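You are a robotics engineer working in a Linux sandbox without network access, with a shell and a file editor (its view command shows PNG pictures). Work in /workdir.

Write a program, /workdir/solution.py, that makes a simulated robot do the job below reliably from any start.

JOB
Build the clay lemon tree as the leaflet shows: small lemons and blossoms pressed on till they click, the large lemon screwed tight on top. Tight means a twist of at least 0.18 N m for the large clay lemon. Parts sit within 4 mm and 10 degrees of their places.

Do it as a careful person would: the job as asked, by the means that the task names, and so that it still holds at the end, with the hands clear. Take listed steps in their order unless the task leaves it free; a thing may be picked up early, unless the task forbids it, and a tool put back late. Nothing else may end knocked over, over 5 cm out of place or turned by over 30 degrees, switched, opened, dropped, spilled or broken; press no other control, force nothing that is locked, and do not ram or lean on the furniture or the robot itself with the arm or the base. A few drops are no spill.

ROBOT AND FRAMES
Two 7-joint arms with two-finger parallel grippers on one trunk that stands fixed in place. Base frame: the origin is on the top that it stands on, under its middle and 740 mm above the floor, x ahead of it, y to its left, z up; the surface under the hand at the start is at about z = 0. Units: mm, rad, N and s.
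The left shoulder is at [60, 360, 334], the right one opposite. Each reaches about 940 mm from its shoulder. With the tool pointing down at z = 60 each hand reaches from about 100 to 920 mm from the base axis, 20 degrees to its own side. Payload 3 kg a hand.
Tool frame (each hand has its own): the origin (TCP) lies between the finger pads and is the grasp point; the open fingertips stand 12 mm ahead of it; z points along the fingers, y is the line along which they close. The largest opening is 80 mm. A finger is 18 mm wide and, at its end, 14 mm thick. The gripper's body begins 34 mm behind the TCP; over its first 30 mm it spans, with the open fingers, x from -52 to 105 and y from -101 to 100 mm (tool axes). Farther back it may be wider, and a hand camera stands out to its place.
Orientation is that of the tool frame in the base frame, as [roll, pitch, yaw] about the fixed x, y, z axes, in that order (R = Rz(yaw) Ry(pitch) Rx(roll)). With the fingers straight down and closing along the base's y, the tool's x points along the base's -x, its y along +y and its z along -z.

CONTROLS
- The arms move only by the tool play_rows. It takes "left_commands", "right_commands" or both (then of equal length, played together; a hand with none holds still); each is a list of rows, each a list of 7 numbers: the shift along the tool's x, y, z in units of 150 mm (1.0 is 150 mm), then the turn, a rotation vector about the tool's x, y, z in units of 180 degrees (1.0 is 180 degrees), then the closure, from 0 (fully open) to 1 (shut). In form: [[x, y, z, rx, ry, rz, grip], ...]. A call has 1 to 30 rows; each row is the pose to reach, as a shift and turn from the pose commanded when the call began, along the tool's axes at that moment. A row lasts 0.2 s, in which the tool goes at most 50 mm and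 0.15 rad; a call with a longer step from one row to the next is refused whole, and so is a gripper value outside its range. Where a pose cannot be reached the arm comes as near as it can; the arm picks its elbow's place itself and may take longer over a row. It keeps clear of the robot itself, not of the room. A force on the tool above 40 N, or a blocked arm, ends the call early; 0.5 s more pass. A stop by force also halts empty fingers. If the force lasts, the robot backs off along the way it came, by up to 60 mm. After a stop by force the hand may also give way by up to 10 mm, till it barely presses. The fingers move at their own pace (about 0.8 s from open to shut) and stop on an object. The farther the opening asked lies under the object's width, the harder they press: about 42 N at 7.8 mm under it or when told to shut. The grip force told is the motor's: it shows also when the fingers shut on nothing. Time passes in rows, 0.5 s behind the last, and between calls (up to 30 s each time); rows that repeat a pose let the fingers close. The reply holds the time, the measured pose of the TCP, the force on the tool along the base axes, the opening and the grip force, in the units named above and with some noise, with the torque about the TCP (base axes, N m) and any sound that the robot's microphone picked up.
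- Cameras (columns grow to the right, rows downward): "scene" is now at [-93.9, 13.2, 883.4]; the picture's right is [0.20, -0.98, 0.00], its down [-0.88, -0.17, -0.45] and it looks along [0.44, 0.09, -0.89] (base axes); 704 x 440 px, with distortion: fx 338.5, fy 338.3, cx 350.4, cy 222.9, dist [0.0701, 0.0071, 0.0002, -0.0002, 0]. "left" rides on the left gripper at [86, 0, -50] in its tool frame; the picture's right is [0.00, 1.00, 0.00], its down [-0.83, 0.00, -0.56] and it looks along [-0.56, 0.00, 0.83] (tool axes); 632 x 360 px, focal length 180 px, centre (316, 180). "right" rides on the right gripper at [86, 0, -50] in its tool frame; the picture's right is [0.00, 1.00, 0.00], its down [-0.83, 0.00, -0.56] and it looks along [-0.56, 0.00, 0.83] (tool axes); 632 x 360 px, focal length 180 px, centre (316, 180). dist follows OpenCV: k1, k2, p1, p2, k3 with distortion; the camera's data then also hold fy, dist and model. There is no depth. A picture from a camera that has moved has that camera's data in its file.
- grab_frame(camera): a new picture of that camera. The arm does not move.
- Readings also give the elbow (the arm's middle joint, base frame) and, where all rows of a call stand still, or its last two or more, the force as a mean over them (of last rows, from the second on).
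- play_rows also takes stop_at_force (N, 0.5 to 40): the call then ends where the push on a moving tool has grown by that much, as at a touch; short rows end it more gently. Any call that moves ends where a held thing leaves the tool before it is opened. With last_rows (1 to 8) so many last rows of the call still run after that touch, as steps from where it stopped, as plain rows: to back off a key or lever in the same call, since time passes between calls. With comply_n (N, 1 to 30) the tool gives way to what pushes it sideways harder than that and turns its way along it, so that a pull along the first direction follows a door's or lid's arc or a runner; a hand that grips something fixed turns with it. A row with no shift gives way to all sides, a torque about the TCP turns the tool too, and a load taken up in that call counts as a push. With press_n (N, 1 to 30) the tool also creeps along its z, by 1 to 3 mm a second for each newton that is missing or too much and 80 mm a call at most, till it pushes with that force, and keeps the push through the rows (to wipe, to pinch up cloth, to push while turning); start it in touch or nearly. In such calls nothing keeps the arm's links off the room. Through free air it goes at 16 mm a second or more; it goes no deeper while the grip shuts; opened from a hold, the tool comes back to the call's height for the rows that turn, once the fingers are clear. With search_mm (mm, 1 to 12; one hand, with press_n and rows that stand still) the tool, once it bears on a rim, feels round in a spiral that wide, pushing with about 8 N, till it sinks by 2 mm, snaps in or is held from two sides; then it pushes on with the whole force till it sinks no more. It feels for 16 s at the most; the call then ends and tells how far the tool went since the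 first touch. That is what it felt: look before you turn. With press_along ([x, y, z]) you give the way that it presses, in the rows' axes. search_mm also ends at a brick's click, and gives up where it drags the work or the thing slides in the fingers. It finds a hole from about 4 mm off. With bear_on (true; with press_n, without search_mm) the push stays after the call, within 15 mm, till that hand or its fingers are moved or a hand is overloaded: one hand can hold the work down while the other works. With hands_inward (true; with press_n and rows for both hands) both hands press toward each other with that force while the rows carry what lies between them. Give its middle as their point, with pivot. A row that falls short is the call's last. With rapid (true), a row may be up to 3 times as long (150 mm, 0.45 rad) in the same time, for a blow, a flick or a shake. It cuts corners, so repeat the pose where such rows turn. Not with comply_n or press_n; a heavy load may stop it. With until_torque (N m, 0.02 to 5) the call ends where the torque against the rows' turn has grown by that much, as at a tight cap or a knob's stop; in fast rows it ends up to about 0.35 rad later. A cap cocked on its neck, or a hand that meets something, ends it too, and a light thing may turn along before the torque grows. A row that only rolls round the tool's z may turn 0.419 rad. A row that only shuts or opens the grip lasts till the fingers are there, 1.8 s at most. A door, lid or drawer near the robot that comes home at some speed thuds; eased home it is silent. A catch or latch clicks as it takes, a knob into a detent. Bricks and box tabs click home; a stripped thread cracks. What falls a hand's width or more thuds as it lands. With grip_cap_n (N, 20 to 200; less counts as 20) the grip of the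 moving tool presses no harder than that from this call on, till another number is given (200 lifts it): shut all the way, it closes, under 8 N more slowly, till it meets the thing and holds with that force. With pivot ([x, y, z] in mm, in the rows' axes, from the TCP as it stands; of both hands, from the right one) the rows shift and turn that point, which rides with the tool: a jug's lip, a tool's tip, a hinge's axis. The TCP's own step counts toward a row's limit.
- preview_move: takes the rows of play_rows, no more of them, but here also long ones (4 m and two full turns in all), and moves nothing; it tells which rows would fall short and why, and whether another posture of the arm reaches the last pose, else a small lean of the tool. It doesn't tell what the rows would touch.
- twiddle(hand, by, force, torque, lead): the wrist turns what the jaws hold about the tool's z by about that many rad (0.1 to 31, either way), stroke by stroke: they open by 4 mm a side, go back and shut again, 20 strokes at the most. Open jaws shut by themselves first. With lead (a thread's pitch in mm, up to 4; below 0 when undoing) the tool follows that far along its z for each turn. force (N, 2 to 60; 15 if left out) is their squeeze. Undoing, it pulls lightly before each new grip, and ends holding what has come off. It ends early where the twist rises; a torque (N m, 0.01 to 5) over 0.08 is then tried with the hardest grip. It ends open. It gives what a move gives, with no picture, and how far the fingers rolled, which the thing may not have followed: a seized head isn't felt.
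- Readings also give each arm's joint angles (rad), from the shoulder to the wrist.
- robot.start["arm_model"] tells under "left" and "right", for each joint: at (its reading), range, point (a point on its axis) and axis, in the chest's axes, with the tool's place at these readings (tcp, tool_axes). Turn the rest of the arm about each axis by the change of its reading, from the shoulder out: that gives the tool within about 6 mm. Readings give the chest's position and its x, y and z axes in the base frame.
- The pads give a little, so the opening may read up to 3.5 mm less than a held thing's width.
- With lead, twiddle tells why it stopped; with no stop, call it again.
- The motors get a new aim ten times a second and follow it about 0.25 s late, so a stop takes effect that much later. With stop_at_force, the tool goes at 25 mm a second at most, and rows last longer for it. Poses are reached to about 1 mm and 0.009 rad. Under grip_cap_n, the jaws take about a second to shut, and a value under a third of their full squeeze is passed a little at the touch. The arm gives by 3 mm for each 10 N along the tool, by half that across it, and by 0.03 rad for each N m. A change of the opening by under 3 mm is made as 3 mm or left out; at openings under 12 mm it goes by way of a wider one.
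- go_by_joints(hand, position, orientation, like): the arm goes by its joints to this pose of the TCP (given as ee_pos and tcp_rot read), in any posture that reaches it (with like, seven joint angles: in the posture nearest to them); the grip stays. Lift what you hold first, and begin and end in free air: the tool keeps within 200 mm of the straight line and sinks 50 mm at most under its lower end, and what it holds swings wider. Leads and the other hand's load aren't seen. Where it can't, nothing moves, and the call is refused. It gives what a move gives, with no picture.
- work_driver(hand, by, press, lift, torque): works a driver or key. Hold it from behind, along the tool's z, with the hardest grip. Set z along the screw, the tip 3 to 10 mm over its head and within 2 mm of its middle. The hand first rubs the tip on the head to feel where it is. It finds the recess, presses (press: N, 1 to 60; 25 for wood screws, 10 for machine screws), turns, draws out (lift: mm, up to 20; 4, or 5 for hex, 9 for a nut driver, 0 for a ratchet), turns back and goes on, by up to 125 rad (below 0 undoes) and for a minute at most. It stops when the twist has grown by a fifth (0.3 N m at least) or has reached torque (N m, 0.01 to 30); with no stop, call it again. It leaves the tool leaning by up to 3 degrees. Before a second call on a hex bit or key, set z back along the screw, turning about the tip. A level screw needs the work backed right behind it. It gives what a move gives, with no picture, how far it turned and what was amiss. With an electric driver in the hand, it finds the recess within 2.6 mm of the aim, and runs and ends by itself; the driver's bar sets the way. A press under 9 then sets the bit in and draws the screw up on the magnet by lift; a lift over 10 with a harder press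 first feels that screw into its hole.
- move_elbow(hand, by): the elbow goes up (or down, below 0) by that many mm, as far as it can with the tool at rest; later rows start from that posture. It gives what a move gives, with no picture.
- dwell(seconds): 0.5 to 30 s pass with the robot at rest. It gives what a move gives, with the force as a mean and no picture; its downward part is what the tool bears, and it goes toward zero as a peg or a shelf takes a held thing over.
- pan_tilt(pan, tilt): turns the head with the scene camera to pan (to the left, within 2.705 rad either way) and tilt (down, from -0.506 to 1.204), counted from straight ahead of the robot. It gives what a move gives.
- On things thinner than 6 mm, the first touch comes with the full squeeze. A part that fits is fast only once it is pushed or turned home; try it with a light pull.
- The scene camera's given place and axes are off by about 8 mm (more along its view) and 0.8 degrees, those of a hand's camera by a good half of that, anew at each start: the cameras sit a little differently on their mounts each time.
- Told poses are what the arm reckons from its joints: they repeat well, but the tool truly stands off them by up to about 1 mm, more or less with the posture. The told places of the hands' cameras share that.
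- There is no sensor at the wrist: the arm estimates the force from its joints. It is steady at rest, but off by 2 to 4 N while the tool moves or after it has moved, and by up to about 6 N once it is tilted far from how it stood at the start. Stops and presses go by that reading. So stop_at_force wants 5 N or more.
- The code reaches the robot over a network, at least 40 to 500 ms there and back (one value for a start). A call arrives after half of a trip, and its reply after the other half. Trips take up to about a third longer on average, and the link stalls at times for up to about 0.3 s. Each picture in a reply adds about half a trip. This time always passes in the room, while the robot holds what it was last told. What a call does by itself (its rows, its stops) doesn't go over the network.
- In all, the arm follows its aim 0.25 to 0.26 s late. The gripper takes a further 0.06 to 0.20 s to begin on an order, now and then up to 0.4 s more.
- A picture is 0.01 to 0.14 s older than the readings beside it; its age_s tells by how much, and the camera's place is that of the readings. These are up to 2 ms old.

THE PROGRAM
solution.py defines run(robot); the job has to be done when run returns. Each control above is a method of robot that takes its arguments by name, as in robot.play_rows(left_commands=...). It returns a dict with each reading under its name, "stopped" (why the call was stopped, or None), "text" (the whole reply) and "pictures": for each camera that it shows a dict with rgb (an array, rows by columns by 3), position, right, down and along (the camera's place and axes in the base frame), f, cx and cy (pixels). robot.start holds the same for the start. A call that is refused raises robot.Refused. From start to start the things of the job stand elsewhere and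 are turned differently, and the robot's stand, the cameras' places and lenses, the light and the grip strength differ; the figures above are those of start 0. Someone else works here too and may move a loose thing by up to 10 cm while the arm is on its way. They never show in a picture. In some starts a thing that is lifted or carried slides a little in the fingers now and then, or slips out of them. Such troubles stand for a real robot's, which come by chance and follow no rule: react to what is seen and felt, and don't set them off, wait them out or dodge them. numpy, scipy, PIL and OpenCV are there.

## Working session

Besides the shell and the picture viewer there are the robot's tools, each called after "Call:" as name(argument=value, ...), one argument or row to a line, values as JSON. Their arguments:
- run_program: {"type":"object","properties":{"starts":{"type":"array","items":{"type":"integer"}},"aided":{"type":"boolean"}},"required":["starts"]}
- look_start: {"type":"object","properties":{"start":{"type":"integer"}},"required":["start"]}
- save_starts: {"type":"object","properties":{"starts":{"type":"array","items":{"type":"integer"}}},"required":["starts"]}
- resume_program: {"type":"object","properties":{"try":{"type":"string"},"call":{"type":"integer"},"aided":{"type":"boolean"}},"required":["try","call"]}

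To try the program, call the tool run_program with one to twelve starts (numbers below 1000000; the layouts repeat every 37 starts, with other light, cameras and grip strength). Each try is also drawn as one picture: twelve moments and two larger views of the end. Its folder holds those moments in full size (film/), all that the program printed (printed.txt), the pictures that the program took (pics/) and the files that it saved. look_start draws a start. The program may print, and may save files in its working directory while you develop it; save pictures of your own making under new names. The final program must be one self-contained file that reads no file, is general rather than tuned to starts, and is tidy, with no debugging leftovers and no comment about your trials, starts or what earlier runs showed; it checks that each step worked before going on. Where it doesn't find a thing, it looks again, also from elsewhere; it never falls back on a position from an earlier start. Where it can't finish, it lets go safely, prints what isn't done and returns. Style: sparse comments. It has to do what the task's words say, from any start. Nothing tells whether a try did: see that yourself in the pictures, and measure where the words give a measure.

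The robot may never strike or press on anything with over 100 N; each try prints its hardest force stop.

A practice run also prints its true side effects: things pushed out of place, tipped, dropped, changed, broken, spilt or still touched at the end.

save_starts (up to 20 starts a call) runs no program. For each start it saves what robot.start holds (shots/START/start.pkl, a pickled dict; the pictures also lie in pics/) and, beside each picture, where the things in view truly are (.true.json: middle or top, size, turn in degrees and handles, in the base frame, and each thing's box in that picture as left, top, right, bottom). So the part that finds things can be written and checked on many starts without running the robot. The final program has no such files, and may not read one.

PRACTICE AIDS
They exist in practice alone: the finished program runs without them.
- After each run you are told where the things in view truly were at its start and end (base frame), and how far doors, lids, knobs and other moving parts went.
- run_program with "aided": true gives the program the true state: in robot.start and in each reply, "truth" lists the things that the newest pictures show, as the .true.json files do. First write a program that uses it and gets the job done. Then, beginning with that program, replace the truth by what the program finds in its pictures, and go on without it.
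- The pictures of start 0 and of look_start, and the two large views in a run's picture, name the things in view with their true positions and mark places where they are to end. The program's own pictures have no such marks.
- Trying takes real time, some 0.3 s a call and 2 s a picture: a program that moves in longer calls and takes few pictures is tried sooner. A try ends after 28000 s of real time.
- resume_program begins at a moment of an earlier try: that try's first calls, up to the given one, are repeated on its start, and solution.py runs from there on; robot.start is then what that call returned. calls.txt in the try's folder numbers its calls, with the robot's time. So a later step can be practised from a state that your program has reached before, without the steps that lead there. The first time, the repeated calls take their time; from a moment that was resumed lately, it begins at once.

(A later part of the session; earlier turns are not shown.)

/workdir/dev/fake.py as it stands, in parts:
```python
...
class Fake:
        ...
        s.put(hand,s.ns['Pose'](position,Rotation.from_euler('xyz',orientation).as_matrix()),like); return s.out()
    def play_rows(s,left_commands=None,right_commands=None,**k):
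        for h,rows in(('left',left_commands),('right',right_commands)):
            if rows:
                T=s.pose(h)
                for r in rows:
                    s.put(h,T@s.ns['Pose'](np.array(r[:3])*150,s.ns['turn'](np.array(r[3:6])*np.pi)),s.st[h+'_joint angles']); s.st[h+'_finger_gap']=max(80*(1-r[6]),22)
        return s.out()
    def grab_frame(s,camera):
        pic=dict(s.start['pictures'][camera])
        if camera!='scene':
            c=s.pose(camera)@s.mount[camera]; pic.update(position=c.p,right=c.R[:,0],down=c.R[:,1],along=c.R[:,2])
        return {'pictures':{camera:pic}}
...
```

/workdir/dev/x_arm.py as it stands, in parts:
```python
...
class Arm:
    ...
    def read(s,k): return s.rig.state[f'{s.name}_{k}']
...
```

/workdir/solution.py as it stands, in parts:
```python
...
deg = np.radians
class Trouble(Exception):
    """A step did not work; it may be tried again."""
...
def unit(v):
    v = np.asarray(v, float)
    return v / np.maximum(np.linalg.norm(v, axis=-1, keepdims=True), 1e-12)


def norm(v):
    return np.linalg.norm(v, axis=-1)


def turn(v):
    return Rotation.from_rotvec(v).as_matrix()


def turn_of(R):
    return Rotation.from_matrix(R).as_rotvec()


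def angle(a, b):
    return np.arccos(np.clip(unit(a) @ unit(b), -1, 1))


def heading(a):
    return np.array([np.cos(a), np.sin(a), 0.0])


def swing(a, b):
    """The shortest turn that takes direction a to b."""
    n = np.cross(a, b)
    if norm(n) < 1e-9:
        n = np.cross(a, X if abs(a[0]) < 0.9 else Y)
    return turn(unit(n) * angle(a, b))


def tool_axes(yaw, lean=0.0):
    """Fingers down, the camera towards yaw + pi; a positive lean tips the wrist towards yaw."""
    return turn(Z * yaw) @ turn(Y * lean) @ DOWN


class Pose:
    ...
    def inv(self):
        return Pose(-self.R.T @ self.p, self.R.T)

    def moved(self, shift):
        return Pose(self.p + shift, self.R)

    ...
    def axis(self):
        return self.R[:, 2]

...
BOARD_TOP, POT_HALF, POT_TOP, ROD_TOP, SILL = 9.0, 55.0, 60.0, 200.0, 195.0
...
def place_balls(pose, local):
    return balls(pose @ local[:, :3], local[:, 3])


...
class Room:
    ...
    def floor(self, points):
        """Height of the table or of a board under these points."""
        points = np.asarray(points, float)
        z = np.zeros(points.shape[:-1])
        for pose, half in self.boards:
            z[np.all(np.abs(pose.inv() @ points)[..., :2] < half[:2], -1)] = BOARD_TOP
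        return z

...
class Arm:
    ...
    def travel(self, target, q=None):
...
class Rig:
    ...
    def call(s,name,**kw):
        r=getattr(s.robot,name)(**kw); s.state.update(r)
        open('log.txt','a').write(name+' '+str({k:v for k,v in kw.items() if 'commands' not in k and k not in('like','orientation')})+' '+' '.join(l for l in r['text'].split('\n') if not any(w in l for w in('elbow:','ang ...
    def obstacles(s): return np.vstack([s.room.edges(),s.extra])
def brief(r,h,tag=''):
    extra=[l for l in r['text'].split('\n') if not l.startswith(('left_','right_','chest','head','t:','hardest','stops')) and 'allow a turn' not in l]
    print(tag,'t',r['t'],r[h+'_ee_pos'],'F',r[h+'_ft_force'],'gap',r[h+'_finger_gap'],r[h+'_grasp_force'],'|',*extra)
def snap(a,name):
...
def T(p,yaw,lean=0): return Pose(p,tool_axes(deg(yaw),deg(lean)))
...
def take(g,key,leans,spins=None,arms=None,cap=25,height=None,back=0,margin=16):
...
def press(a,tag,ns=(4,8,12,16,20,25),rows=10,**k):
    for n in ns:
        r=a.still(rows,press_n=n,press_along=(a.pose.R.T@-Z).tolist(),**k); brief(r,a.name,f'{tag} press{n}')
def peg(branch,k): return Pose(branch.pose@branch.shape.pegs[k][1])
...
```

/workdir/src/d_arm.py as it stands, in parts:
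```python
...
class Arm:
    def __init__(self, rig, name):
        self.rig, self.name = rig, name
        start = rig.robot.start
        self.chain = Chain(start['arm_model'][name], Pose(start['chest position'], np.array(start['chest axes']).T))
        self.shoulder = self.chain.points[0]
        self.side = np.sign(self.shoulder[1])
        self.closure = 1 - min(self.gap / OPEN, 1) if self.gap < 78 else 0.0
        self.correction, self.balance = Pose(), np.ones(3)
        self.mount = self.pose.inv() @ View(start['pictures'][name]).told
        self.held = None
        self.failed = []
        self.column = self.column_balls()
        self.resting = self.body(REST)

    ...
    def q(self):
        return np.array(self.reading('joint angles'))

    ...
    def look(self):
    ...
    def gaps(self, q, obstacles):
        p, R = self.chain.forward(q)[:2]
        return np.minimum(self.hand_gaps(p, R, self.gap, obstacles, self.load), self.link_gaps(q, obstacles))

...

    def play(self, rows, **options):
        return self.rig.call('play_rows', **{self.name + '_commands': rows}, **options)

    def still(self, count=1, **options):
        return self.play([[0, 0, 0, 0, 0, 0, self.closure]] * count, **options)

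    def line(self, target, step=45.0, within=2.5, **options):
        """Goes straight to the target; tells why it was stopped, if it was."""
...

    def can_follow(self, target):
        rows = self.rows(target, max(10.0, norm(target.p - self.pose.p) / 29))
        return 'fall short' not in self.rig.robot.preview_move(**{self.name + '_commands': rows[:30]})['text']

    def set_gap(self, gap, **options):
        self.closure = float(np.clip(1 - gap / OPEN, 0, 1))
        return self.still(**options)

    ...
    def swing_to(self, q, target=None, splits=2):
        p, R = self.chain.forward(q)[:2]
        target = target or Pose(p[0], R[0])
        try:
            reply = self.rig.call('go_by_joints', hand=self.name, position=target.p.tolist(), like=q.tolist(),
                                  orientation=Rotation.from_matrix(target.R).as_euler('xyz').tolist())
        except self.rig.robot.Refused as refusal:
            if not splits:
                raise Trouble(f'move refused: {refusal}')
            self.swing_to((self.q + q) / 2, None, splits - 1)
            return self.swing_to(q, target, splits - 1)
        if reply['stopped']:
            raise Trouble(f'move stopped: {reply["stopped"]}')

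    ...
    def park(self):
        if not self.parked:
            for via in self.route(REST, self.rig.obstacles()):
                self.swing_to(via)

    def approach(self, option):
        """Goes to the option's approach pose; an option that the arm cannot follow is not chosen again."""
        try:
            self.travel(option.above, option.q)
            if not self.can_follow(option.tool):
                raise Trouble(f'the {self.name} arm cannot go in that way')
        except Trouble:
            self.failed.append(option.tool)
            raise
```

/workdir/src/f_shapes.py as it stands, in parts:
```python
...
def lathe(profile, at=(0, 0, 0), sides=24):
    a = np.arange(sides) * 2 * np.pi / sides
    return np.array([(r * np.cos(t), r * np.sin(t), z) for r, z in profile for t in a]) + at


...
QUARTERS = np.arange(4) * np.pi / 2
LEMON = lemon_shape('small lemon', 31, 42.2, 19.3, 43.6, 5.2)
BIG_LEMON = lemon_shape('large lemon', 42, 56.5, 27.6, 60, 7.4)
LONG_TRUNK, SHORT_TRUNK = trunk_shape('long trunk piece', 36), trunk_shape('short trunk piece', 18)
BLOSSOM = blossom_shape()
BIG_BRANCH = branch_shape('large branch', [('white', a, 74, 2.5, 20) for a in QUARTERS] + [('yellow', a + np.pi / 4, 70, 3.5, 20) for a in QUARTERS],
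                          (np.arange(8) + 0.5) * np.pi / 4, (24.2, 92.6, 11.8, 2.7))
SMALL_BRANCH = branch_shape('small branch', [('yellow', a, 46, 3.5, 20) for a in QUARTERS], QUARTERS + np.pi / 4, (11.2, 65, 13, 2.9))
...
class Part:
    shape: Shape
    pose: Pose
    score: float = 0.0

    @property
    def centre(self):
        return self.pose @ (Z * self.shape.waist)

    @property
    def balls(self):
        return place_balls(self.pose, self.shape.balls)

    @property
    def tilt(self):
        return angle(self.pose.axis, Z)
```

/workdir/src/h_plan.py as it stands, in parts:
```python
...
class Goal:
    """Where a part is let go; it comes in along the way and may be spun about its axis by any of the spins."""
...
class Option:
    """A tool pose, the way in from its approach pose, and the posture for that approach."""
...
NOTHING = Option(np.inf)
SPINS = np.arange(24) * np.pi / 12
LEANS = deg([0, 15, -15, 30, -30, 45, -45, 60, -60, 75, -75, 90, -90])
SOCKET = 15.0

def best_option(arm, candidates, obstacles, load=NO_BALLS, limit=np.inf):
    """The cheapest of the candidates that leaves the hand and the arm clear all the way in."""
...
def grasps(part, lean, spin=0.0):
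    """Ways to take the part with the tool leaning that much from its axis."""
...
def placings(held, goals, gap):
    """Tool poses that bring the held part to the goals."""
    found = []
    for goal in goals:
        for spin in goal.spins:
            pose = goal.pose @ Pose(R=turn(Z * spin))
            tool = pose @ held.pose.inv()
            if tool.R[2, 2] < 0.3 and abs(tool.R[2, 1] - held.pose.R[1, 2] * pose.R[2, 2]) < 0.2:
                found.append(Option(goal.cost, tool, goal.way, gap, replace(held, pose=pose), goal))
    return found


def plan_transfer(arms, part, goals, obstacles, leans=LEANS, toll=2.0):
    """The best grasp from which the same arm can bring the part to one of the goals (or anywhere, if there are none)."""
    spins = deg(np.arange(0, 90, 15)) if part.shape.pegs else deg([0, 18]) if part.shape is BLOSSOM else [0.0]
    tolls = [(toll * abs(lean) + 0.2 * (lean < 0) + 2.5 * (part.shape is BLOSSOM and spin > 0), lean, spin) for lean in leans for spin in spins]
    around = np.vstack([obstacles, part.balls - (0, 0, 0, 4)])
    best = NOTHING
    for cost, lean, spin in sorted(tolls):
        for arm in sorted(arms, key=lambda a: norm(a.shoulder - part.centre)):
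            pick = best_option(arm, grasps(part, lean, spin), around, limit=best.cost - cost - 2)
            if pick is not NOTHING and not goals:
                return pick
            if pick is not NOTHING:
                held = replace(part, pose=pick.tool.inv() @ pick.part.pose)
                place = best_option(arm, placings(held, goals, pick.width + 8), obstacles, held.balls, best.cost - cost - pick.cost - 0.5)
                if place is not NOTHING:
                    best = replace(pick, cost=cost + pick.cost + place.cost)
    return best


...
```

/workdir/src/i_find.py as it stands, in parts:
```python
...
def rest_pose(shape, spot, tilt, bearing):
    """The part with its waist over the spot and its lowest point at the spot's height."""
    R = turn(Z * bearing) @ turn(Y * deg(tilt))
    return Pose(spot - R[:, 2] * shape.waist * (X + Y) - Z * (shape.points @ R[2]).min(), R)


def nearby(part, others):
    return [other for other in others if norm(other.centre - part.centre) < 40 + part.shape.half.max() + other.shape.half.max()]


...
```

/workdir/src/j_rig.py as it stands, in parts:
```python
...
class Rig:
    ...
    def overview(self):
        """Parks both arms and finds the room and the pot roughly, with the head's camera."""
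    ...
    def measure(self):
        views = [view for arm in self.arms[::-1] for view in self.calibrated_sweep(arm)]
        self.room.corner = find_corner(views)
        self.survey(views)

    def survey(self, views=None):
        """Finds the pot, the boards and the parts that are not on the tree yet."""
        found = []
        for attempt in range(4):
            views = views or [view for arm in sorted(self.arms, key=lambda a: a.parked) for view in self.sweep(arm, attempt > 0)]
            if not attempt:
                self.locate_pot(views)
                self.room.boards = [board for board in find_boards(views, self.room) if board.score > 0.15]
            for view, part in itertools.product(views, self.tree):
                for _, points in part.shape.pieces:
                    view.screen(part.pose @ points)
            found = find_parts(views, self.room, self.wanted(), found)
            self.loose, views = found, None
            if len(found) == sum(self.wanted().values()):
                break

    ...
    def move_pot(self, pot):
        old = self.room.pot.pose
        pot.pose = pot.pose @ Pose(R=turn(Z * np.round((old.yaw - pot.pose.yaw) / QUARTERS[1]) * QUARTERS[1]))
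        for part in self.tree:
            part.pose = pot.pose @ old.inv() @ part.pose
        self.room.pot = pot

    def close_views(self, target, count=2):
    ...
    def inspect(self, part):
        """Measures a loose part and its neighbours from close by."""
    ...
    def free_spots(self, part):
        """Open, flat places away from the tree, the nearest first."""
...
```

```bash
cd /workdir && python3 - <<'E'
s=open('/workdir/src/h_plan.py').read()
s=s.replace("""            if tool.R[2, 2] < 0.3 and abs(tool.R[2, 1] - held.pose.R[1, 2] * pose.R[2, 2]) < 0.2:
                found.append(Option(goal.cost, tool,""","""            if tool.R[2, 2] < 0.3 and abs(tool.R[2, 1]) < 0.35:
                found.append(Option(goal.cost + 3 * abs(tool.R[2, 1]), tool,""")
s=s.replace("""            if pick is not NOTHING and not goals:
                return pick
            if pick is not NOTHING:
""","""            if pick is not NOTHING:
""").replace(" (or anywhere, if there are none)","")
s=s.replace("def plan_transfer(arms, part, goals, obstacles, leans=LEANS, toll=2.0):","def plan_transfer(arms, part, goals, obstacles, toll, leans=LEANS):")
s=s.replace("SOCKET = 15.0","ALL_LEANS = deg(np.arange(-165, 181, 15))\nSOCKET = 15.0")
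open('/workdir/src/h_plan.py','w').write(s)
s=open('/workdir/src/f_shapes.py').read()
s=s.replace("    score: float = 0.0\n","    score: float = 0.0\n    seat: tuple = (None, None)\n")
open('/workdir/src/f_shapes.py','w').write(s)
E
cat > src/k_build.py <<'E'

# ---------------------------------------------------------------- building the tree

STEPS = [LONG_TRUNK, BIG_BRANCH] + [LEMON] * 4 + [BLOSSOM] * 4 + [LONG_TRUNK, SMALL_BRANCH] + [LEMON] * 4 + [SHORT_TRUNK, BIG_LEMON]
LEAN_TOLL = {LEMON: 2.0, BLOSSOM: 4.0, BIG_BRANCH: 3.0, SMALL_BRANCH: 3.0, BIG_LEMON: 1.5, LONG_TRUNK: 1.0, SHORT_TRUNK: 1.0}
PEG_HEIGHT, THREAD_START, TWIST = 11.0, 189.0, 0.3


class Builder(Rig):
    @property
    def stack(self):
        return [part for part in self.tree if part.shape not in (LEMON, BLOSSOM)]

    @property
    def top(self):
        return POT_TOP + sum(part.shape.height for part in self.stack)

    def goals(self, shape):
        if shape in (LEMON, BLOSSOM):
            branch, colour = self.stack[-1], 'yellow' if shape is LEMON else 'white'
            taken = [part.seat for part in self.tree]
            return [Goal(branch.pose @ Pose(at), -40 * branch.pose.axis, SPINS, peg=i)
                    for i, (cup, at) in enumerate(branch.shape.pegs) if cup == colour and (branch, i) not in taken]
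        heights = [THREAD_START] if shape is BIG_LEMON else sorted({max(self.top, z) for z in (168, 160, 150, 130, 105, 0)})
        return [Goal(self.room.pot.pose @ Pose(Z * z), Z * (z - ROD_TOP - 25), QUARTERS if shape.pegs else SPINS, (z - self.top) / 200)
                for z in heights]

    def resting_goals(self, part, keep_tilt=False):
        """Open places to put the part down, upright if it stands well, or else with its top towards an arm."""
        shape, goals = part.shape, []
        for spot, cost in self.free_spots(part):
            if shape not in (LEMON, BIG_LEMON):
                goals.append(Goal(rest_pose(shape, spot, 0, 0.0), -50 * Z, SPINS, cost))
            towards = min((arm.shoulder - spot for arm in self.arms), key=norm) * (X + Y)
            for tilt in {BLOSSOM: (70, 85, 100), BIG_BRANCH: (), SMALL_BRANCH: ()}.get(shape, (90,)):
                for bearing in SPINS[::3]:
                    extra = 2 + 0.7 * abs(angle(heading(bearing), towards) - 0.8) + abs(tilt - 70) / 30
                    goals.append(Goal(rest_pose(shape, spot, tilt, bearing), -50 * Z, SPINS, cost + extra))
        return goals

    # taking

    def pick(self, part, option):
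        arm = option.arm
        arm.set_gap(option.gap)
        arm.approach(option)
        seen = fit(option.part, [arm.look()], 0.4, 0.02, 0.05, (3, 2, 1.5), nearby(part, [p for p in self.loose if p is not part]))
        shift = seen.centre - option.part.centre
        if seen.score < 0.2 or norm(shift) > 4:
            raise Trouble(f'the {part.shape.name} has been moved')
        tool = option.tool.moved(shift * (X + Y))
        if arm.line(tool, 10, stop_at_force=8) and norm(arm.pose.p - tool.p) > 3:
            arm.failed.append(option.tool)
            arm.line(option.above, 15)
            raise Trouble(f'the fingers met something at the {part.shape.name}')
        arm.set_gap(0, grip_cap_n=35 if part.shape is LEMON else 25)
        if not -4.5 < arm.gap - option.width < 2.5:
            arm.set_gap(option.gap)
            arm.line(option.above, 15)
            raise Trouble(f'the {part.shape.name} is not between the fingers')
        pose = arm.pose.inv() @ seen.pose
        arm.held, arm.width = Part(part.shape, pose.moved(-Y * (pose @ (Z * part.shape.waist))[1])), arm.gap
        self.loose.remove(part)
        if arm.line(option.above, 15, stop_at_force=25):
            raise Trouble(f'the {part.shape.name} did not come up')
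        return arm

    def check_hold(self, arm, view):
        """Measures how the part sits in the fingers now."""
        if arm.gap < arm.width - 6:
            raise Trouble(f'the {arm.held.shape.name} has slipped out')
        tool = arm.pose
        expected = replace(arm.held, pose=tool @ arm.held.pose)
        seen = fit(expected, [view], 2.0, 0.15, 0.1, (6, 4, 2.5, 1.5))
        if seen.score > 0.3:
            ray = unit(seen.centre - view.pose.p)
            bias = np.clip((seen.centre - expected.centre) @ ray, -1.0, 1.0)
            arm.held.pose = tool.inv() @ seen.pose.moved(-ray * bias)

    def release(self, arm, way):
        part = replace(arm.held, pose=arm.pose @ arm.held.pose)
        arm.set_gap(arm.width + 9)
        arm.held = None
        arm.line(arm.pose.moved(-way), 16)
        return part

    def put_down(self, arm):
        held = arm.held
        option = best_option(arm, placings(held, self.resting_goals(held_part(arm)), arm.width + 9), self.obstacles(), arm.load)
        if option is NOTHING:
            raise Trouble(f'no place to put the {held.shape.name} down')
        arm.approach(option)
        self.check_hold(arm, arm.look())
        tool = option.tool
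        lowest = ((tool @ held.pose) @ held.shape.points)[:, 2].min() - self.room.floor(option.part.centre)
        arm.line(tool.moved(-Z * (lowest + 0.5)), 5, stop_at_force=6)
        self.loose.append(self.release(arm, option.way))
        return self.loose[-1]

    def shift(self, part):
        """Puts the part down where, and so that, it is easier to take."""
        option = plan_transfer(self.arms, part, self.resting_goals(part), self.obstacles(part), 0.0, ALL_LEANS)
        if option is NOTHING:
            raise Trouble(f'the {part.shape.name} cannot be reached')
        return self.put_down(self.pick(part, option))

    def fetch(self, shape):
        """Takes a part of that shape in a grasp that can bring it to the tree."""
        parts = sorted((p for p in self.loose if p.shape is shape), key=lambda p: p.tilt + (p.score < 0.35) + self.random.uniform(0, 0.3))
        if not parts:
            raise Trouble(f'no {shape.name} was found')
        part = parts[0]
        for _ in range(4):
            self.inspect(part)
            option = plan_transfer(self.arms, part, self.goals(shape), self.obstacles(part), LEAN_TOLL[shape])
            if option is not NOTHING:
                return self.pick(part, option)
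            part = self.shift(part)
        raise Trouble(f'no grasp brings the {shape.name} to the tree')

    def clear_around_pot(self):
        """Moves parts away that the tree would grow over."""
        pot = self.room.pot.pose
        crown = np.vstack([place_balls(pot, balls(lathe([(radius, z)], sides=16), 18)) for radius, z in ((75, 100), (70, 130), (46, 180))])
        for part in list(self.loose):
            if norm((part.centre - pot.p)[:2]) < 240 and part.shape is not BIG_BRANCH:
                around = np.vstack([self.obstacles(part), crown])
                if all(best_option(arm, grasps(part, lean), around, limit=7) is NOTHING for lean in ALL_LEANS for arm in self.arms):
                    self.inspect(part)
                    self.shift(part)

    # mounting

    def check_tree(self, view, held=()):
        """Measures the pot and the top branch again; a branch can tip a little on the rod."""
        pot = fit(self.room.pot, [view], (0.15, 0.15, 0.05), 0.001, 0.003, (3, 2, 1.5), self.tree + list(held))
        branches = [part for part in self.stack if part.shape.pegs]
        if not branches:
            if pot.score < 0.2:
                raise Trouble('the pot has been moved')
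            return self.move_pot(pot)
        branch = branches[-1]
        seen = fit(branch, [view], (0.5, 0.5, 0.3), 0.06, 0.04, (6, 4, 2, 1.5), [p for p in self.tree if p is not branch] + list(held))
        if seen.score < 0.2:
            raise Trouble('the tree has been moved')
        for part in self.tree:
            if part.seat[0] is branch:
                part.pose = seen.pose @ branch.pose.inv() @ part.pose
        branch.pose = seen.pose

    def line_up(self, arm):
        """Brings the held part over a goal, and tells the goal and the tool pose there after a last look."""
        shape = arm.held.shape
        for _ in range(3):
            option = best_option(arm, placings(arm.held, self.goals(shape), arm.width + 9), self.obstacles(), arm.load)
            if option is NOTHING:
                break
            index = [(g.peg, g.way[2] * (g.peg is None)) for g in self.goals(shape)].index((option.goal.peg, option.way[2] * (option.goal.peg is None)))
            arm.approach(option)
            view = arm.look()
            self.check_hold(arm, view)
            self.check_tree(view, [held_part(arm)])
            goal = self.goals(shape)[index]
            pose = goal.pose @ option.goal.pose.inv() @ option.part.pose
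            if not shape.pegs:
                now = held_part(arm).pose.R
                pose = Pose(goal.pose.p, swing(now[:, 2], goal.pose.axis) @ now)
            tool = pose @ arm.held.pose.inv()
            if norm(tool.p - option.tool.p) < 7 and norm(turn_of(tool.R @ option.tool.R.T)) < 0.15:
                return goal, tool
        raise Trouble(f'the {shape.name} cannot be brought to the tree in this grasp')

    def insert(self, arm, goal, tool, depth, enough):
        """Lowers the held part over a peg or the rod; tells whether it went on, and what was heard."""
        up = goal.pose.axis
        arm.heard = ''

        def short():
            return (arm.pose.p - tool.p) @ up

        if not arm.line(tool.moved(up * (depth + 5)), 12, 1.0, stop_at_force=10):
            arm.line(tool, 4, stop_at_force=6)
            if short() > enough:
                arm.push(-up, 9, 2, search_mm=4)
            if short() <= enough:
                return True
        arm.line(tool.moved(-goal.way), 16)
        return False

    def press_on(self, arm):
        for _ in range(4):
            goal, tool = self.line_up(arm)
            if not self.insert(arm, goal, tool, PEG_HEIGHT, 6.5):
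                continue
            for force in (12, 17, 22, 27, 30):
                if 'snap' not in arm.heard:
                    arm.push(-goal.pose.axis, force, 8)
            if 'snap' in arm.heard:
                seated = Pose(goal.pose.p, swing(held_part(arm).pose.axis, goal.pose.axis) @ held_part(arm).pose.R)
                self.tree.append(Part(arm.held.shape, seated, seat=(self.stack[-1], goal.peg)))
                return self.release(arm, goal.way)
            arm.line(tool.moved(-goal.way), 16)
        raise Trouble(f'the {arm.held.shape.name} did not click')

    def slide_on(self, arm):
        shape = arm.held.shape
        for _ in range(4):
            goal, tool = self.line_up(arm)
            if self.insert(arm, goal, tool, ROD_TOP - goal.pose.p[2], 4.0):
                pose = held_part(arm).pose
                height = THREAD_START if shape is BIG_LEMON else self.top
                self.tree.append(Part(shape, Pose(self.room.pot.pose.p + Z * height, swing(pose.axis, Z) @ pose.R)))
                return self.release(arm, goal.way)
        raise Trouble(f'the {shape.name} did not go on the rod')

    def confirm(self, arm):
        """Sees that the newest part of the tree is in its place."""
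        part = self.tree[-1]
        views = [arm.look()]
        for attempt in range(2):
            self.check_tree(views[-1])
            seen = fit(part, views, 1.5, 0.08, 0.1, (4, 2.5, 1.5), self.tree[:-1])
            if seen.score > 0.25 and norm(seen.centre - part.centre) < 3.5:
                return
            views += self.close_views(part.centre) if not attempt else []
        print('UNCONFIRMED', part.shape.name)

    def tighten(self):
        lemon = self.tree[-1]
        for _ in range(3):
            candidates = [Option(0.0, Pose(lemon.pose.p + Z * 30, tool_axes(spin)), -50 * Z, BIG_LEMON.width + 14) for spin in SPINS]
            option = min((best_option(arm, candidates, self.obstacles(lemon)) for arm in self.arms), key=lambda o: o.cost)
            if option is NOTHING:
                break
            arm = option.arm
            arm.set_gap(option.gap)
            arm.approach(option)
            if not arm.line(option.tool, 10, stop_at_force=8):
                for _ in range(6):
                    reply = self.call('twiddle', hand=arm.name, by=12.0, force=15, torque=TWIST, lead=0.8)
                    if reply['stopped']:
                        break
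                arm.set_gap(option.gap)
            arm.line(arm.pose.moved(Z * 50), 16)
            if 'torque asked for' in arm.heard:
                lemon.pose.p[2] = self.top - BIG_LEMON.height
                return self.confirm(arm)
        raise Trouble('the large lemon did not get tight')

    # the whole job

    def recover(self):
        """Frees the hands and looks over the table again."""
        for arm in self.arms:
            if arm.held and arm.gap < arm.width - 6:
                arm.held = None
            for _ in range(4):
                if not arm.parked and arm.gaps(arm.q[None], self.obstacles())[0] < 10:
                    arm.line(arm.pose.moved(Z * 25), 16, stop_at_force=15)
            if arm.held:
                self.put_down(arm)
        self.survey()

    def persist(self, action, *arguments):
        for attempt in range(6):
            try:
                if attempt:
                    self.recover()
                return action(*arguments)
            except Trouble as trouble:
                print(f'Trying again: {trouble}')
        raise Trouble('too many tries failed')

    def add(self, shape, count):
        if len(self.tree) < count:
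            arm = self.fetch(shape)
            (self.press_on if shape in (LEMON, BLOSSOM) else self.slide_on)(arm)
            self.confirm(arm)

    def build(self):
        self.overview()
        self.measure()
        for count, shape in enumerate(STEPS, 1):
            if shape is BIG_BRANCH:
                self.persist(self.clear_around_pot)
            self.persist(self.add, shape, count)
        self.persist(self.tighten)


def held_part(arm):
    return replace(arm.held, pose=arm.pose @ arm.held.pose)


def run(robot):
    builder = Builder(robot)
    try:
        builder.build()
        print('The lemon tree is built.')
    except Trouble as trouble:
        print(f'Not finished ({trouble}). Still to do:', ', '.join(shape.name for shape in STEPS[len(builder.tree):]) or 'tightening')
    for arm in builder.arms:
        with contextlib.suppress(Trouble):
            arm.park()
E
python3 - <<'E'
s=open('/workdir/src/d_arm.py').read()
s=s.replace("        self.held = None\n        self.failed = []\n","        self.held, self.width, self.heard = None, 0.0, ''\n        self.failed = []\n")
s=s.replace('''    def play(self, rows, **options):
        return self.rig.call('play_rows', **{self.name + '_commands': rows}, **options)
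''','''    def call(self, control, **arguments):
        reply = self.rig.call(control, **arguments)
        self.heard += reply['text']
        return reply

    def play(self, rows, **options):
        return self.call('play_rows', **{self.name + '_commands': rows}, **options)
''')
s=s.replace('''    def can_follow(self''','''    def push(self, direction, force, rows, **options):
        return self.still(rows, press_n=force, press_along=(self.pose.R.T @ direction).tolist(), **options)

    def can_follow(self''')
open('/workdir/src/d_arm.py','w').write(s)
s=open('/workdir/src/k_build.py').read()
s=s.replace("reply = self.call('twiddle'","reply = arm.call('twiddle'")
open('/workdir/src/k_build.py','w').write(s)
E
cat > dev/trace.py <<'E'

# ==== dev tracing ====
import pickle,time,re,traceback,os
_L=open('log.txt','w'); _T0=time.time(); _V=[]; _S={'depth':0,'call':0}
def _log(*a): _L.write('%4d '%_S['call']+' '*_S['depth']+' '.join(str(x) for x in a)+'\n'); _L.flush()
def _v(x,n=1): return '('+' '.join(f'{float(k):.{n}f}' for k in np.ravel(x))+')'
def _d(x):
    if isinstance(x,Part): return f'{x.shape.name}{_v(x.pose.p)} t{np.degrees(x.tilt):.0f} h{np.degrees(np.arctan2(*x.pose.axis[1::-1])):.0f} y{np.degrees(x.pose.yaw):.1f} s{x.score:.2f}'
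    if isinstance(x,Shape): return x.name
    if isinstance(x,Arm): return x.name
    if isinstance(x,Option): return 'NOTHING' if x is NOTHING else f'opt[{x.arm and x.arm.name} c{x.cost:.1f} {_v(x.tool.p,0)} z{_v(x.tool.axis,2)} x{_v(x.tool.R[:,0],1)} g{x.gap:.0f}'+(f' lean{np.degrees(np.arctan2((x.tool.R.T@x.part.pose.axis)[0],-(x.tool.R.T@x.part.pose.axis)[2])):.0f}' if x.part else '')+']'
    if isinstance(x,(bool,int,str)): return str(x)
    return ''
def _wrap(owner,name,result=False):
    f=getattr(owner,name) if owner else globals()[name]
    def g(*a,**k):
        _log('>',name,*[_d(x) for x in a[1 if owner else 0:] if _d(x)]); _S['depth']+=1; t=time.time()
        try: r=f(*a,**k)
        except Exception as e: _S['depth']-=1; _log('!',name,repr(e)[:300]); raise
        _S['depth']-=1
        if result: _log('<',name,_d(r),f'{time.time()-t:.1f}s')
        return r
    if owner: setattr(owner,name,g)
    else: globals()[name]=g
for _n in 'add pick put_down shift clear_around_pot press_on slide_on confirm tighten recover line_up'.split(): _wrap(Builder,_n)
_wrap(Builder,'insert',True); _wrap(None,'plan_transfer',True); _wrap(Arm,'approach')
def _call(self,name,**kw):
    r=getattr(self.robot,name)(**kw); self.state.update(r); _S['call']+=1
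    h=kw.get('hand') or ('left' if 'left_commands' in kw else 'right')
    extra=[l for l in r['text'].split('\n') if not l.startswith(('left_','right_','chest','head','t:','hardest','stops')) and 'allow a turn' not in l]
    opts={k:v for k,v in kw.items() if 'commands' not in k and k not in('like','orientation','position','hand','press_along')}
    if extra or opts or os.environ.get('ALL'): _log('.',name,h[0],opts or '',_v(r[h+'_ee_pos']),'F',_v(r[h+'_ft_force'],0),'gap',r[h+'_finger_gap'],*extra)
    if extra and any(w in ' '.join(extra) for w in('thud','crack','left the','blocked','above 40')): _NOTE.append(' '.join(extra)[:100])
    return r
_NOTE=[]
Rig.call=_call
_look=Arm.look
def _look2(self):
    v=_look(self); _S['call']+=1; v.n=len(_V); _V.append(1); os.makedirs('v',exist_ok=True)
    cv2.imwrite(f'v/{v.n:03d}.png',v.rgb[...,::-1])
    pickle.dump(dict(told=(v.told.p,v.told.R),f=v.f,centre=v.centre,fingers=v.fingers,screens=np.float32(v.screens[-1:]),qs=[a.q for a in self.rig.arms],hand=self.name,tool=(self.pose.p,self.pose.R),gap=self.gap,corr=(self.correction.p,self.correction.R),bal=self.balance,
        parts=[(k,p.shape.name,p.pose.p,p.pose.R) for k,ps in(('loose',self.rig.loose),('tree',self.rig.tree),('pot',[self.rig.room.pot]),('board',self.rig.room.boards),('held',[held_part(self)] if self.held else [])) for p in ps],corner=self.rig.room.corner),open(f'v/{v.n:03d}.pkl','wb'))
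    _log('look',self.name[0],v.n); return v
Arm.look=_look2
_cf=Arm.can_follow
def _cf2(self,t): _S['call']+=1; return _cf(self,t)
Arm.can_follow=_cf2
_fit=fit
def fit(part,views,*a,**k):
    r=_fit(part,views,*a,**k); who=traceback.extract_stack(limit=2)[0].name
    if who in('pick','check_hold','check_tree','confirm','locate_pot'):
        v=views[-1].pose; _log('fit',who,_d(r),'d',_v(r.centre-part.centre),'ray %.1f'%((r.centre-part.centre)@unit(r.centre-v.p)),'rot',_v(np.degrees(turn_of(r.pose.R@part.pose.R.T))))
    return r
_insp=Rig.inspect
def _insp2(self,p):
    _log('> inspect',_d(p)); _insp(self,p); _log('< inspect',_d(p))
Rig.inspect=_insp2
_sv=Rig.survey
def _sv2(self,*a):
    _log('> survey'); _sv(self,*a); _log('< survey',_v(self.room.corner),_d(self.room.pot),[_v(a.correction.p) for a in self.arms])
    for p in self.loose+self.room.boards: _log('   ',_d(p))
Rig.survey=_sv2
_run=run
def run(robot):
    try: _run(robot)
    except Exception: _log(traceback.format_exc()); print(traceback.format_exc()[-700:])
    print('real',round(time.time()-_T0),'cpu',round(time.process_time()),'calls',_S['call'],'looks',len(_V),_NOTE[:4])
E
cat > dev/mk.sh <<'E'
cd /workdir; cat src/*.py dev/trace.py $1 > solution.py; python3 -m pyflakes solution.py 2>/dev/null | head; cd /tmp; python3 -c "exec(compile(open('/workdir/solution.py').read(),'solution.py','exec'))"
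E
sh dev/mk.sh; python3 -c "import pyflakes" 2>&1 | tail -1
```

```text
ModuleNotFoundError: No module named 'pyflakes'
```

Call:
run_program(
  starts=[0],
  aided=true,
)

```text
start 0: the program ran to its end; ended at 1438 s after 917 calls; force stops 0; side effects: pressed on shop door with the arm or base; picture: runs/022_start0/film.png
truly, at the start (base frame, mm): majolica pot middle [284.0, 52.0, 100.0], turned -4.0 degrees; long trunk piece middle [240.0, 380.0, 27.0], turned -177.0 degrees; long trunk piece middle [242.0, 459.0, 18.0], turned 31.0 degrees; short trunk piece middle [216.0, 274.0, 18.0], turned -90.0 degrees; large leafy branch middle [368.0, 303.0, 19.0], turned -90.0 degrees; small leafy branch middle [476.0, -289.0, 19.0], turned 84.0 degrees; small clay lemon middle [354.0, -109.0, 25.0], turned -120.0 degrees; small clay lemon middle [363.0, -268.0, 25.0], turned -103.0 degrees; small clay lemon middle [270.0, -236.0, 31.0], turned -90.0 degrees; small clay lemon middle [265.0, -311.0, 25.0], turned -11.0 degrees; white clay blossom middle [437.0, -50.0, 10.0], turned -34.0 degrees; white clay blossom middle [220.0, -129.0, 20.0], turned 83.0 degrees; white clay blossom middle [212.0, -236.0, 20.0], turned -90.0 degrees; white clay blossom middle [212.0, -294.0, 20.0], turned -90.0 degrees; small clay lemon middle [194.0, -51.0, 15.0], turned 115.0 degrees; small clay lemon middle [343.0, -212.0, 25.0], turned -145.0 degrees
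truly, at the end (base frame, mm): majolica pot middle [284.0, 52.0, 100.0], turned -4.0 degrees; long trunk piece middle [284.0, 51.0, 78.0], turned 71.0 degrees; long trunk piece middle [242.0, 459.0, 18.0], turned 31.0 degrees; short trunk piece middle [216.0, 274.0, 18.0], turned -90.0 degrees; large leafy branch middle [368.0, 303.0, 19.0], turned -90.0 degrees; small leafy branch middle [476.0, -289.0, 19.0], turned 84.0 degrees; small clay lemon middle [354.0, -109.0, 25.0], turned -120.0 degrees; small clay lemon middle [363.0, -268.0, 25.0], turned -103.0 degrees; small clay lemon middle [270.0, -236.0, 31.0], turned -90.0 degrees; small clay lemon middle [265.0, -311.0, 25.0], turned -11.0 degrees; white clay blossom middle [437.0, -50.0, 10.0], turned -34.0 degrees; white clay blossom middle [220.0, -129.0, 20.0], turned 83.0 degrees; white clay blossom middle [212.0, -236.0, 20.0], turned -90.0 degrees; white clay blossom middle [212.0, -294.0, 20.0], turned -90.0 degrees; small clay lemon middle [194.0, -51.0, 15.0], turned 115.0 degrees; small clay lemon middle [343.0, -212.0, 25.0], turned -145.0 degrees
Trying again: the small lemon cannot be reached
Trying again: the small lemon cannot be reached
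Trying again: the small lemon cannot be reached
Trying again: the small lemon cannot be reached
Trying again: the small lemon cannot be reached
Trying again: the small lemon cannot be reached
Not finished (too many tries failed). Still to do: large branch, small lemon, small lemon, small lemon, small lemon, blossom, blossom, blossom, blossom, long trunk piece, small branch, small lemon, small lemon, small lemon, small lemon, short trunk piece, large lemon
real 863 cpu 116 calls 910 looks 242 ['the right upper arm leant on something, up to 43 N stopped (right hand): the arm was blocked (upper ', 'the right upper arm leant on something, up to 182 N stopped (right hand): the arm was blocked (upper', 'the right forearm leant on something, up to 72 N stopped (right hand): the arm was blocked; the comm']
```

```bash
cd /workdir && head -120 runs/022_start0/log.txt | cut -c1-230; grep -n "leant" runs/022_start0/log.txt | cut -c1-400
```

```text
   7 . pan_tilt r {'pan': 0.0, 'tilt': 1.15} (332.9 -359.8 657.7) F (-0 -1 0) gap 79.9
  11 look r 0
  14 look r 1
  17 look r 2
  20 look r 3
  23 look r 4
  26 look r 5
  31 look l 6
  34 look l 7
  40 look l 8
  44 look l 9
  47 look l 10
  50 look l 11
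  50 > survey
  50 fit locate_pot pot(284.6 52.7 -0.3) t0 h-108 y-3.8 s0.71 d (3.2 3.6 -0.3) ray -0.2 rot (0.1 -0.0 0.3)
  54 look l 12
  57 look l 13
  60 look l 14
  63 look l 15
  68 look r 16
  71 look r 17
  74 look r 18
  77 look r 19
  80 look r 20
  83 look r 21
  87 look r 22
  90 look r 23
  93 look r 24
  96 look r 25
 102 look l 26
 105 look l 27
 109 look l 28
 112 look l 29
 115 look l 30
 119 look l 31
 122 look l 32
 125 look l 33
 129 look l 34
 134 look r 35
 137 look r 36
 138 . go_by_joints r  (249.0 -98.2 284.9) F (-1 -1 0) gap 79.9 the right upper arm leant on something, up to 43 N stopped (right hand): the arm was blocked (upper arm on something outside); the commanded pose is now the measured 
 141 look r 37
 141 < survey (-102.0 651.0 0.0) pot(284.6 52.7 -0.3) t0 h-108 y-3.8 s0.71 ['(-1.6 -4.4 7.1)', '(2.2 5.5 6.3)']
 141     large branch(368.5 303.4 9.1) t1 h141 y-0.0 s0.67
 141     small branch(474.4 -289.2 8.1) t9 h-0 y83.7 s0.69
 141     small lemon(269.8 -177.1 9.7) t1 h-83 y3.8 s0.88
 141     small lemon(349.0 -233.0 21.5) t82 h106 y154.4 s0.88
 141     small lemon(270.3 -235.7 8.9) t1 h-70 y2.1 s0.87
 141     small lemon(369.1 -125.6 22.3) t84 h130 y113.8 s0.84
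 141     small lemon(382.1 -279.9 22.2) t85 h147 y-177.8 s0.83
 141     large lemon(189.8 210.7 29.0) t88 h-51 y17.4 s0.83
 141     small lemon(267.9 -332.9 20.7) t82 h98 y115.5 s0.82
 141     small lemon(345.5 -358.7 20.6) t104 h-16 y164.7 s0.77
 141     small lemon(174.7 -59.7 16.5) t95 h26 y-149.8 s0.74
 141     long trunk piece(240.3 380.7 9.3) t1 h-137 y4.7 s0.73
 141     short trunk piece(216.9 274.5 9.4) t3 h-104 y9.1 s0.65
 141     long trunk piece(242.2 459.8 -0.9) t10 h92 y-2.1 s0.63
 141     blossom(211.4 -294.2 9.7) t3 h25 y35.9 s0.59
 141     blossom(211.4 -235.7 10.1) t3 h-8 y34.9 s0.57
 141     blossom(219.6 -127.4 10.8) t5 h-51 y-7.3 s0.55
 141     blossom(433.1 -58.7 22.9) t162 h-57 y-131.0 s0.34
 141     board(328.6 303.5 -0.1) t0 h90 y0.2 s0.56
 141     board(328.2 -206.6 -0.1) t0 h-116 y-0.1 s0.61
 141 > add long trunk piece 1
 141  > inspect long trunk piece(240.3 380.7 9.3) t1 h-137 y4.7 s0.73
 141  > approach opt[right c0.8 (269 365 94) z(-0.37 0.21 -0.91) x(-0.8 0.5 0.4) g80]
 145  look r 38
 145  > approach opt[right c5.9 (262 366 143) z(0.00 0.00 -1.00) x(0.9 -0.5 0.0) g80]
 150  look r 39
 150  < inspect long trunk piece(241.3 379.7 11.1) t2 h152 y-0.3 s0.77
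 150  > plan_transfer long trunk piece(241.3 379.7 11.1) t2 h152 y-0.3 s0.77
 150  < plan_transfer opt[right c2.8 (241 380 29) z(-0.19 0.11 -0.98) x(0.8 -0.5 -0.2) g38 lean-15] 1.5s
 150  > pick long trunk piece(241.3 379.7 11.1) t2 h152 y-0.3 s0.77 opt[right c2.8 (241 380 29) z(-0.19 0.11 -0.98) x(0.8 -0.5 -0.2) g38 lean-15]
 151   > approach opt[right c2.8 (241 380 29) z(-0.19 0.11 -0.98) x(0.8 -0.5 -0.2) g38 lean-15]
 155   look r 40
 155   fit pick long trunk piece(241.4 379.5 10.7) t2 h150 y0.6 s0.68 d (0.2 -0.2 -0.4) ray 0.1 rot (0.1 0.4 0.6)
 156   . play_rows r {'stop_at_force': 8} (240.8 379.5 29.5) F (1 -1 1) gap 37.9
 157   . play_rows r {'grip_cap_n': 25} (241.1 379.5 29.7) F (1 -1 1) gap 22.0
 158   . play_rows r {'stop_at_force': 25} (240.6 379.6 78.2) F (1 -0 -1) gap 22.0
 158  > slide_on right
 158   > line_up right
 158    > approach opt[right c1.0 (284 52 187) z(0.23 0.11 -0.97) x(-0.9 -0.4 -0.3) g31 lean-14]
 163    look r 41
 163    fit check_hold long trunk piece(285.1 52.9 223.6) t2 h22 y-126.3 s0.64 d (1.5 0.8 -0.9) ray 1.9 rot (-0.7 2.2 -2.6)
 163    fit check_tree pot(284.3 52.5 -0.3) t0 h-120 y-3.8 s0.73 d (-0.3 -0.2 -0.0) ray -0.1 rot (0.0 -0.0 0.0)
 163   > insert right
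 164    . play_rows r {'stop_at_force': 10} (283.3 52.3 224.9) F (0 0 2) gap 22.0
 165    . play_rows r {'stop_at_force': 6} (282.6 50.9 202.2) F (0 -0 0) gap 22.0 stopped in row 8 (right hand): the force on the tool changed by as much as was asked; the commanded pose now lies on the row's line, as far along as
 166    . play_rows r {'press_n': 9, 'search_mm': 4} (283.1 51.5 164.3) F (0 -1 2) gap 22.0 the right tool went since the first touch: [0.4, 0.3, -17.3] stopped in row 2 (right hand): it sank and bears again, or is held from two s
 166   < insert True 7.9s
 168  > confirm right
 170   look r 42
 170   fit check_tree pot(284.3 52.3 -0.3) t0 h-120 y-3.7 s0.70 d (-0.0 -0.2 0.0) ray -0.0 rot (0.0 -0.0 0.0)
 170   fit confirm long trunk piece(284.3 51.2 59.4) t6 h116 y-126.8 s0.33 d (-0.8 0.6 -0.3) ray 0.1 rot (-5.4 -2.7 -0.3)
 170 > clear_around_pot
 170  > inspect large lemon(189.8 210.7 29.0) t88 h-51 y17.4 s0.83
 171  > approach opt[right c0.1 (209 190 104) z(0.00 0.00 -1.00) x(-1.0 0.0 0.0) g80]
 176  look r 43
 176  > approach opt[right c0.2 (205 190 104) z(0.00 0.00 -1.00) x(0.5 -0.9 0.0) g80]
 180  look r 44
 180  < inspect large lemon(189.0 209.5 29.3) t86 h-50 y-84.8 s0.74
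 180  > shift large lemon(189.0 209.5 29.3) t86 h-50 y-84.8 s0.74
 180   > plan_transfer large lemon(189.0 209.5 29.3) t86 h-50 y-84.8 s0.74
 180   < plan_transfer opt[right c7.6 (207 188 31) z(0.05 -0.05 -1.00) x(0.6 -0.8 0.1) g58 lean90] 1.6s
 180   > pick large lemon(189.0 209.5 29.3) t86 h-50 y-84.8 s0.74 opt[right c7.6 (207 188 31) z(0.05 -0.05 -1.00) x(0.6 -0.8 0.1) g58 lean90]
 181    > approach opt[right c7.6 (207 188 31) z(0.05 -0.05 -1.00) x(0.6 -0.8 0.1) g58 lean90]
 185    look r 45
 185    fit pick large lemon(189.2 209.2 29.0) t86 h-50 y-44.5 s0.80 d (0.3 -0.2 -0.2) ray -0.1 rot (-0.0 -0.5 0.2)
 186    . play_rows r {'stop_at_force': 8} (206.8 188.4 30.9) F (-0 0 2) gap 58.0
 187    . play_rows r {'grip_cap_n': 25} (207.3 188.3 31.0) F (-0 1 1) gap 41.2
 188    . play_rows r {'stop_at_force': 25} (206.2 188.6 81.0) F (1 -0 -1) gap 41.2
 188   > put_down right
 188    > approach opt[right c6.7 (450 -405 21) z(0.01 0.01 -1.00) x(-0.7 -0.7 -0.0) g50 lean89]
 193    look r 46
 193    fit check_hold large lemon(469.1 -385.7 69.6) t88 h-135 y-157.0 s0.34 d (-0.1 -0.3 -0.4) ray -0.0 rot (-1.1 2.2 -0.0)
 194    . play_rows r {'stop_at_force': 6} (449.6 -405.8 21.8) F (0 -0 1) gap 41.2 stopped in row 11 (right hand): the force on the tool changed by as much as was asked; the commanded pose now lies on the row's line, as far along 
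 196  > inspect small lemon(174.7 -59.7 16.5) t95 h26 y-149.8 s0.74
 197  > approach opt[left c1.7 (192 -53 89) z(0.00 0.00 -1.00) x(0.0 1.0 0.0) g80]
 203  look l 47
 203  > approach opt[left c0.6 (191 -50 89) z(0.00 0.00 -1.00) x(0.5 -0.9 0.0) g80]
41: 138 . go_by_joints r  (249.0 -98.2 284.9) F (-1 -1 0) gap 79.9 the right upper arm leant on something, up to 43 N stopped (right hand): the arm was blocked (upper arm on something outside); the commanded pose is now the measured one
224: 420  . go_by_joints r  (267.1 -155.8 260.8) F (-2 -1 0) gap 79.9 the right upper arm leant on something, up to 182 N stopped (right hand): the arm was blocked (upper arm on something outside); the commanded pose is now the measured one
313: 621  . go_by_joints r  (240.6 -283.9 325.3) F (0 -0 1) gap 79.9 the right forearm leant on something, up to 72 N stopped (right hand): the arm was blocked; the commanded pose is now the measured one
```

```bash
cd /workdir
cat > dev/e5.py <<'E'
def run(robot):
    g=Builder(robot); g.overview()
    for i,(p,t) in enumerate([(-0.9,.6),(-1.7,.6),(-2.4,.7),(0.9,.5),(1.9,.6),(0,0.0)]):
        g.call('pan_tilt',pan=p,tilt=t); d=robot.grab_frame(camera='scene')['pictures']['scene']; pickle.dump(d,open(f's{i}.pkl','wb')); cv2.imwrite(f's{i}.png',d['rgb'][...,::-1])
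    a=g.arms[0]
    for i,(p,yaw,lean) in enumerate([((330,60,600),60,-35),((400,-80,450),30,-35)]):
        try: a.travel(Pose(p,tool_axes(deg(yaw),deg(-lean))@turn(Z*np.pi)))
        except Trouble as e: print(e); continue
        a.look()
E
sh dev/mk.sh dev/e5.py; sed -n 121,200p runs/022_start0/log.txt | cut -c1-200 | grep -v -E "look|approach"; sed -n 136,140p runs/022_start0/calls.txt | cut -c1-300
```

```text
 208  < inspect small lemon(175.3 -59.5 19.4) t103 h24 y-138.5 s0.62
 208  > shift small lemon(175.3 -59.5 19.4) t103 h24 y-138.5 s0.62
 208   > plan_transfer small lemon(175.3 -59.5 19.4) t103 h24 y-138.5 s0.62
 208   < plan_transfer NOTHING 0.4s
 208  ! shift Trouble('the small lemon cannot be reached')
 208 ! clear_around_pot Trouble('the small lemon cannot be reached')
 208 > recover
 208  > survey
 252  fit locate_pot pot(284.6 52.7 -0.2) t0 h-108 y-3.8 s0.69 d (0.3 0.4 0.1) ray 0.1 rot (-0.0 0.0 -0.0)
 351  < survey (-102.0 651.0 0.0) pot(284.6 52.7 -0.2) t0 h-108 y-3.8 s0.69 ['(-1.6 -4.4 7.1)', '(2.2 5.5 6.3)']
 351      large branch(368.5 303.3 9.4) t0 h152 y0.0 s0.67
 351      small branch(474.2 -289.2 8.1) t9 h0 y83.6 s0.69
 351      small lemon(269.7 -177.4 9.7) t0 h23 y0.8 s0.89
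 351      small lemon(269.9 -235.2 9.0) t2 h-59 y3.6 s0.87
 351      small lemon(348.8 -233.0 22.1) t84 h105 y121.0 s0.87
 351      small lemon(369.3 -125.4 22.1) t83 h131 y149.6 s0.84
 351      small lemon(268.0 -332.8 21.8) t85 h98 y62.3 s0.82
 351      small lemon(381.9 -279.9 22.6) t86 h147 y159.7 s0.81
 351      large lemon(471.2 -385.3 21.0) t87 h-133 y-157.5 s0.81
 351      small lemon(345.3 -358.6 20.4) t104 h-16 y154.6 s0.79
 351      small lemon(174.6 -59.9 15.8) t93 h27 y-147.5 s0.75
 351      short trunk piece(216.8 273.6 9.3) t7 h86 y3.9 s0.64
 351      blossom(211.7 -294.3 9.7) t2 h47 y35.8 s0.59
 351      long trunk piece(242.2 460.3 -0.4) t10 h90 y-3.0 s0.57
 351      blossom(211.5 -235.5 10.3) t3 h-7 y35.4 s0.57
 351      blossom(220.1 -127.2 10.1) t4 h-70 y-7.1 s0.53
 351      board(328.8 303.9 -0.0) t0 h94 y0.1 s0.61
 351      board(328.1 -206.7 -0.1) t0 h-143 y-0.0 s0.62
 351 > clear_around_pot
 351  > inspect small lemon(174.6 -59.9 15.8) t93 h27 y-147.5 s0.75
 362  < inspect small lemon(175.4 -59.1 19.7) t104 h23 y142.5 s0.63
 362  > shift small lemon(175.4 -59.1 19.7) t104 h23 y142.5 s0.63
136 211.9 s go_by_joints
137 212.8 s play_rows
138 212.9 s grab_frame
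139 217.4 s go_by_joints
140 222.1 s go_by_joints
```

Call:
run_program(
  starts=[0],
  aided=true,
)

```text
start 0: the program ran to its end; ended at 31 s after 26 calls; force stops 0; side effects: none; picture: runs/023_start0/film.png
truly, at the start (base frame, mm): majolica pot middle [284.0, 52.0, 100.0], turned -4.0 degrees; long trunk piece middle [240.0, 380.0, 27.0], turned -177.0 degrees; long trunk piece middle [242.0, 459.0, 18.0], turned 31.0 degrees; short trunk piece middle [216.0, 274.0, 18.0], turned -90.0 degrees; large leafy branch middle [368.0, 303.0, 19.0], turned -90.0 degrees; small leafy branch middle [476.0, -289.0, 19.0], turned 84.0 degrees; small clay lemon middle [354.0, -109.0, 25.0], turned -120.0 degrees; small clay lemon middle [363.0, -268.0, 25.0], turned -103.0 degrees; small clay lemon middle [270.0, -236.0, 31.0], turned -90.0 degrees; small clay lemon middle [265.0, -311.0, 25.0], turned -11.0 degrees; white clay blossom middle [437.0, -50.0, 10.0], turned -34.0 degrees; white clay blossom middle [220.0, -129.0, 20.0], turned 83.0 degrees; white clay blossom middle [212.0, -236.0, 20.0], turned -90.0 degrees; white clay blossom middle [212.0, -294.0, 20.0], turned -90.0 degrees; small clay lemon middle [194.0, -51.0, 15.0], turned 115.0 degrees; small clay lemon middle [343.0, -212.0, 25.0], turned -145.0 degrees
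truly, at the end (base frame, mm): majolica pot middle [284.0, 52.0, 100.0], turned -4.0 degrees; long trunk piece middle [240.0, 380.0, 27.0], turned -177.0 degrees; long trunk piece middle [242.0, 459.0, 18.0], turned 31.0 degrees; short trunk piece middle [216.0, 274.0, 18.0], turned -90.0 degrees; large leafy branch middle [368.0, 303.0, 19.0], turned -90.0 degrees; small leafy branch middle [476.0, -289.0, 19.0], turned 84.0 degrees; small clay lemon middle [354.0, -109.0, 25.0], turned -120.0 degrees; small clay lemon middle [363.0, -268.0, 25.0], turned -103.0 degrees; small clay lemon middle [270.0, -236.0, 31.0], turned -90.0 degrees; small clay lemon middle [265.0, -311.0, 25.0], turned -11.0 degrees; white clay blossom middle [437.0, -50.0, 10.0], turned -34.0 degrees; white clay blossom middle [220.0, -129.0, 20.0], turned 83.0 degrees; white clay blossom middle [212.0, -236.0, 20.0], turned -90.0 degrees; white clay blossom middle [212.0, -294.0, 20.0], turned -90.0 degrees; small clay lemon middle [194.0, -51.0, 15.0], turned 115.0 degrees; small clay lemon middle [343.0, -212.0, 25.0], turned -145.0 degrees
```

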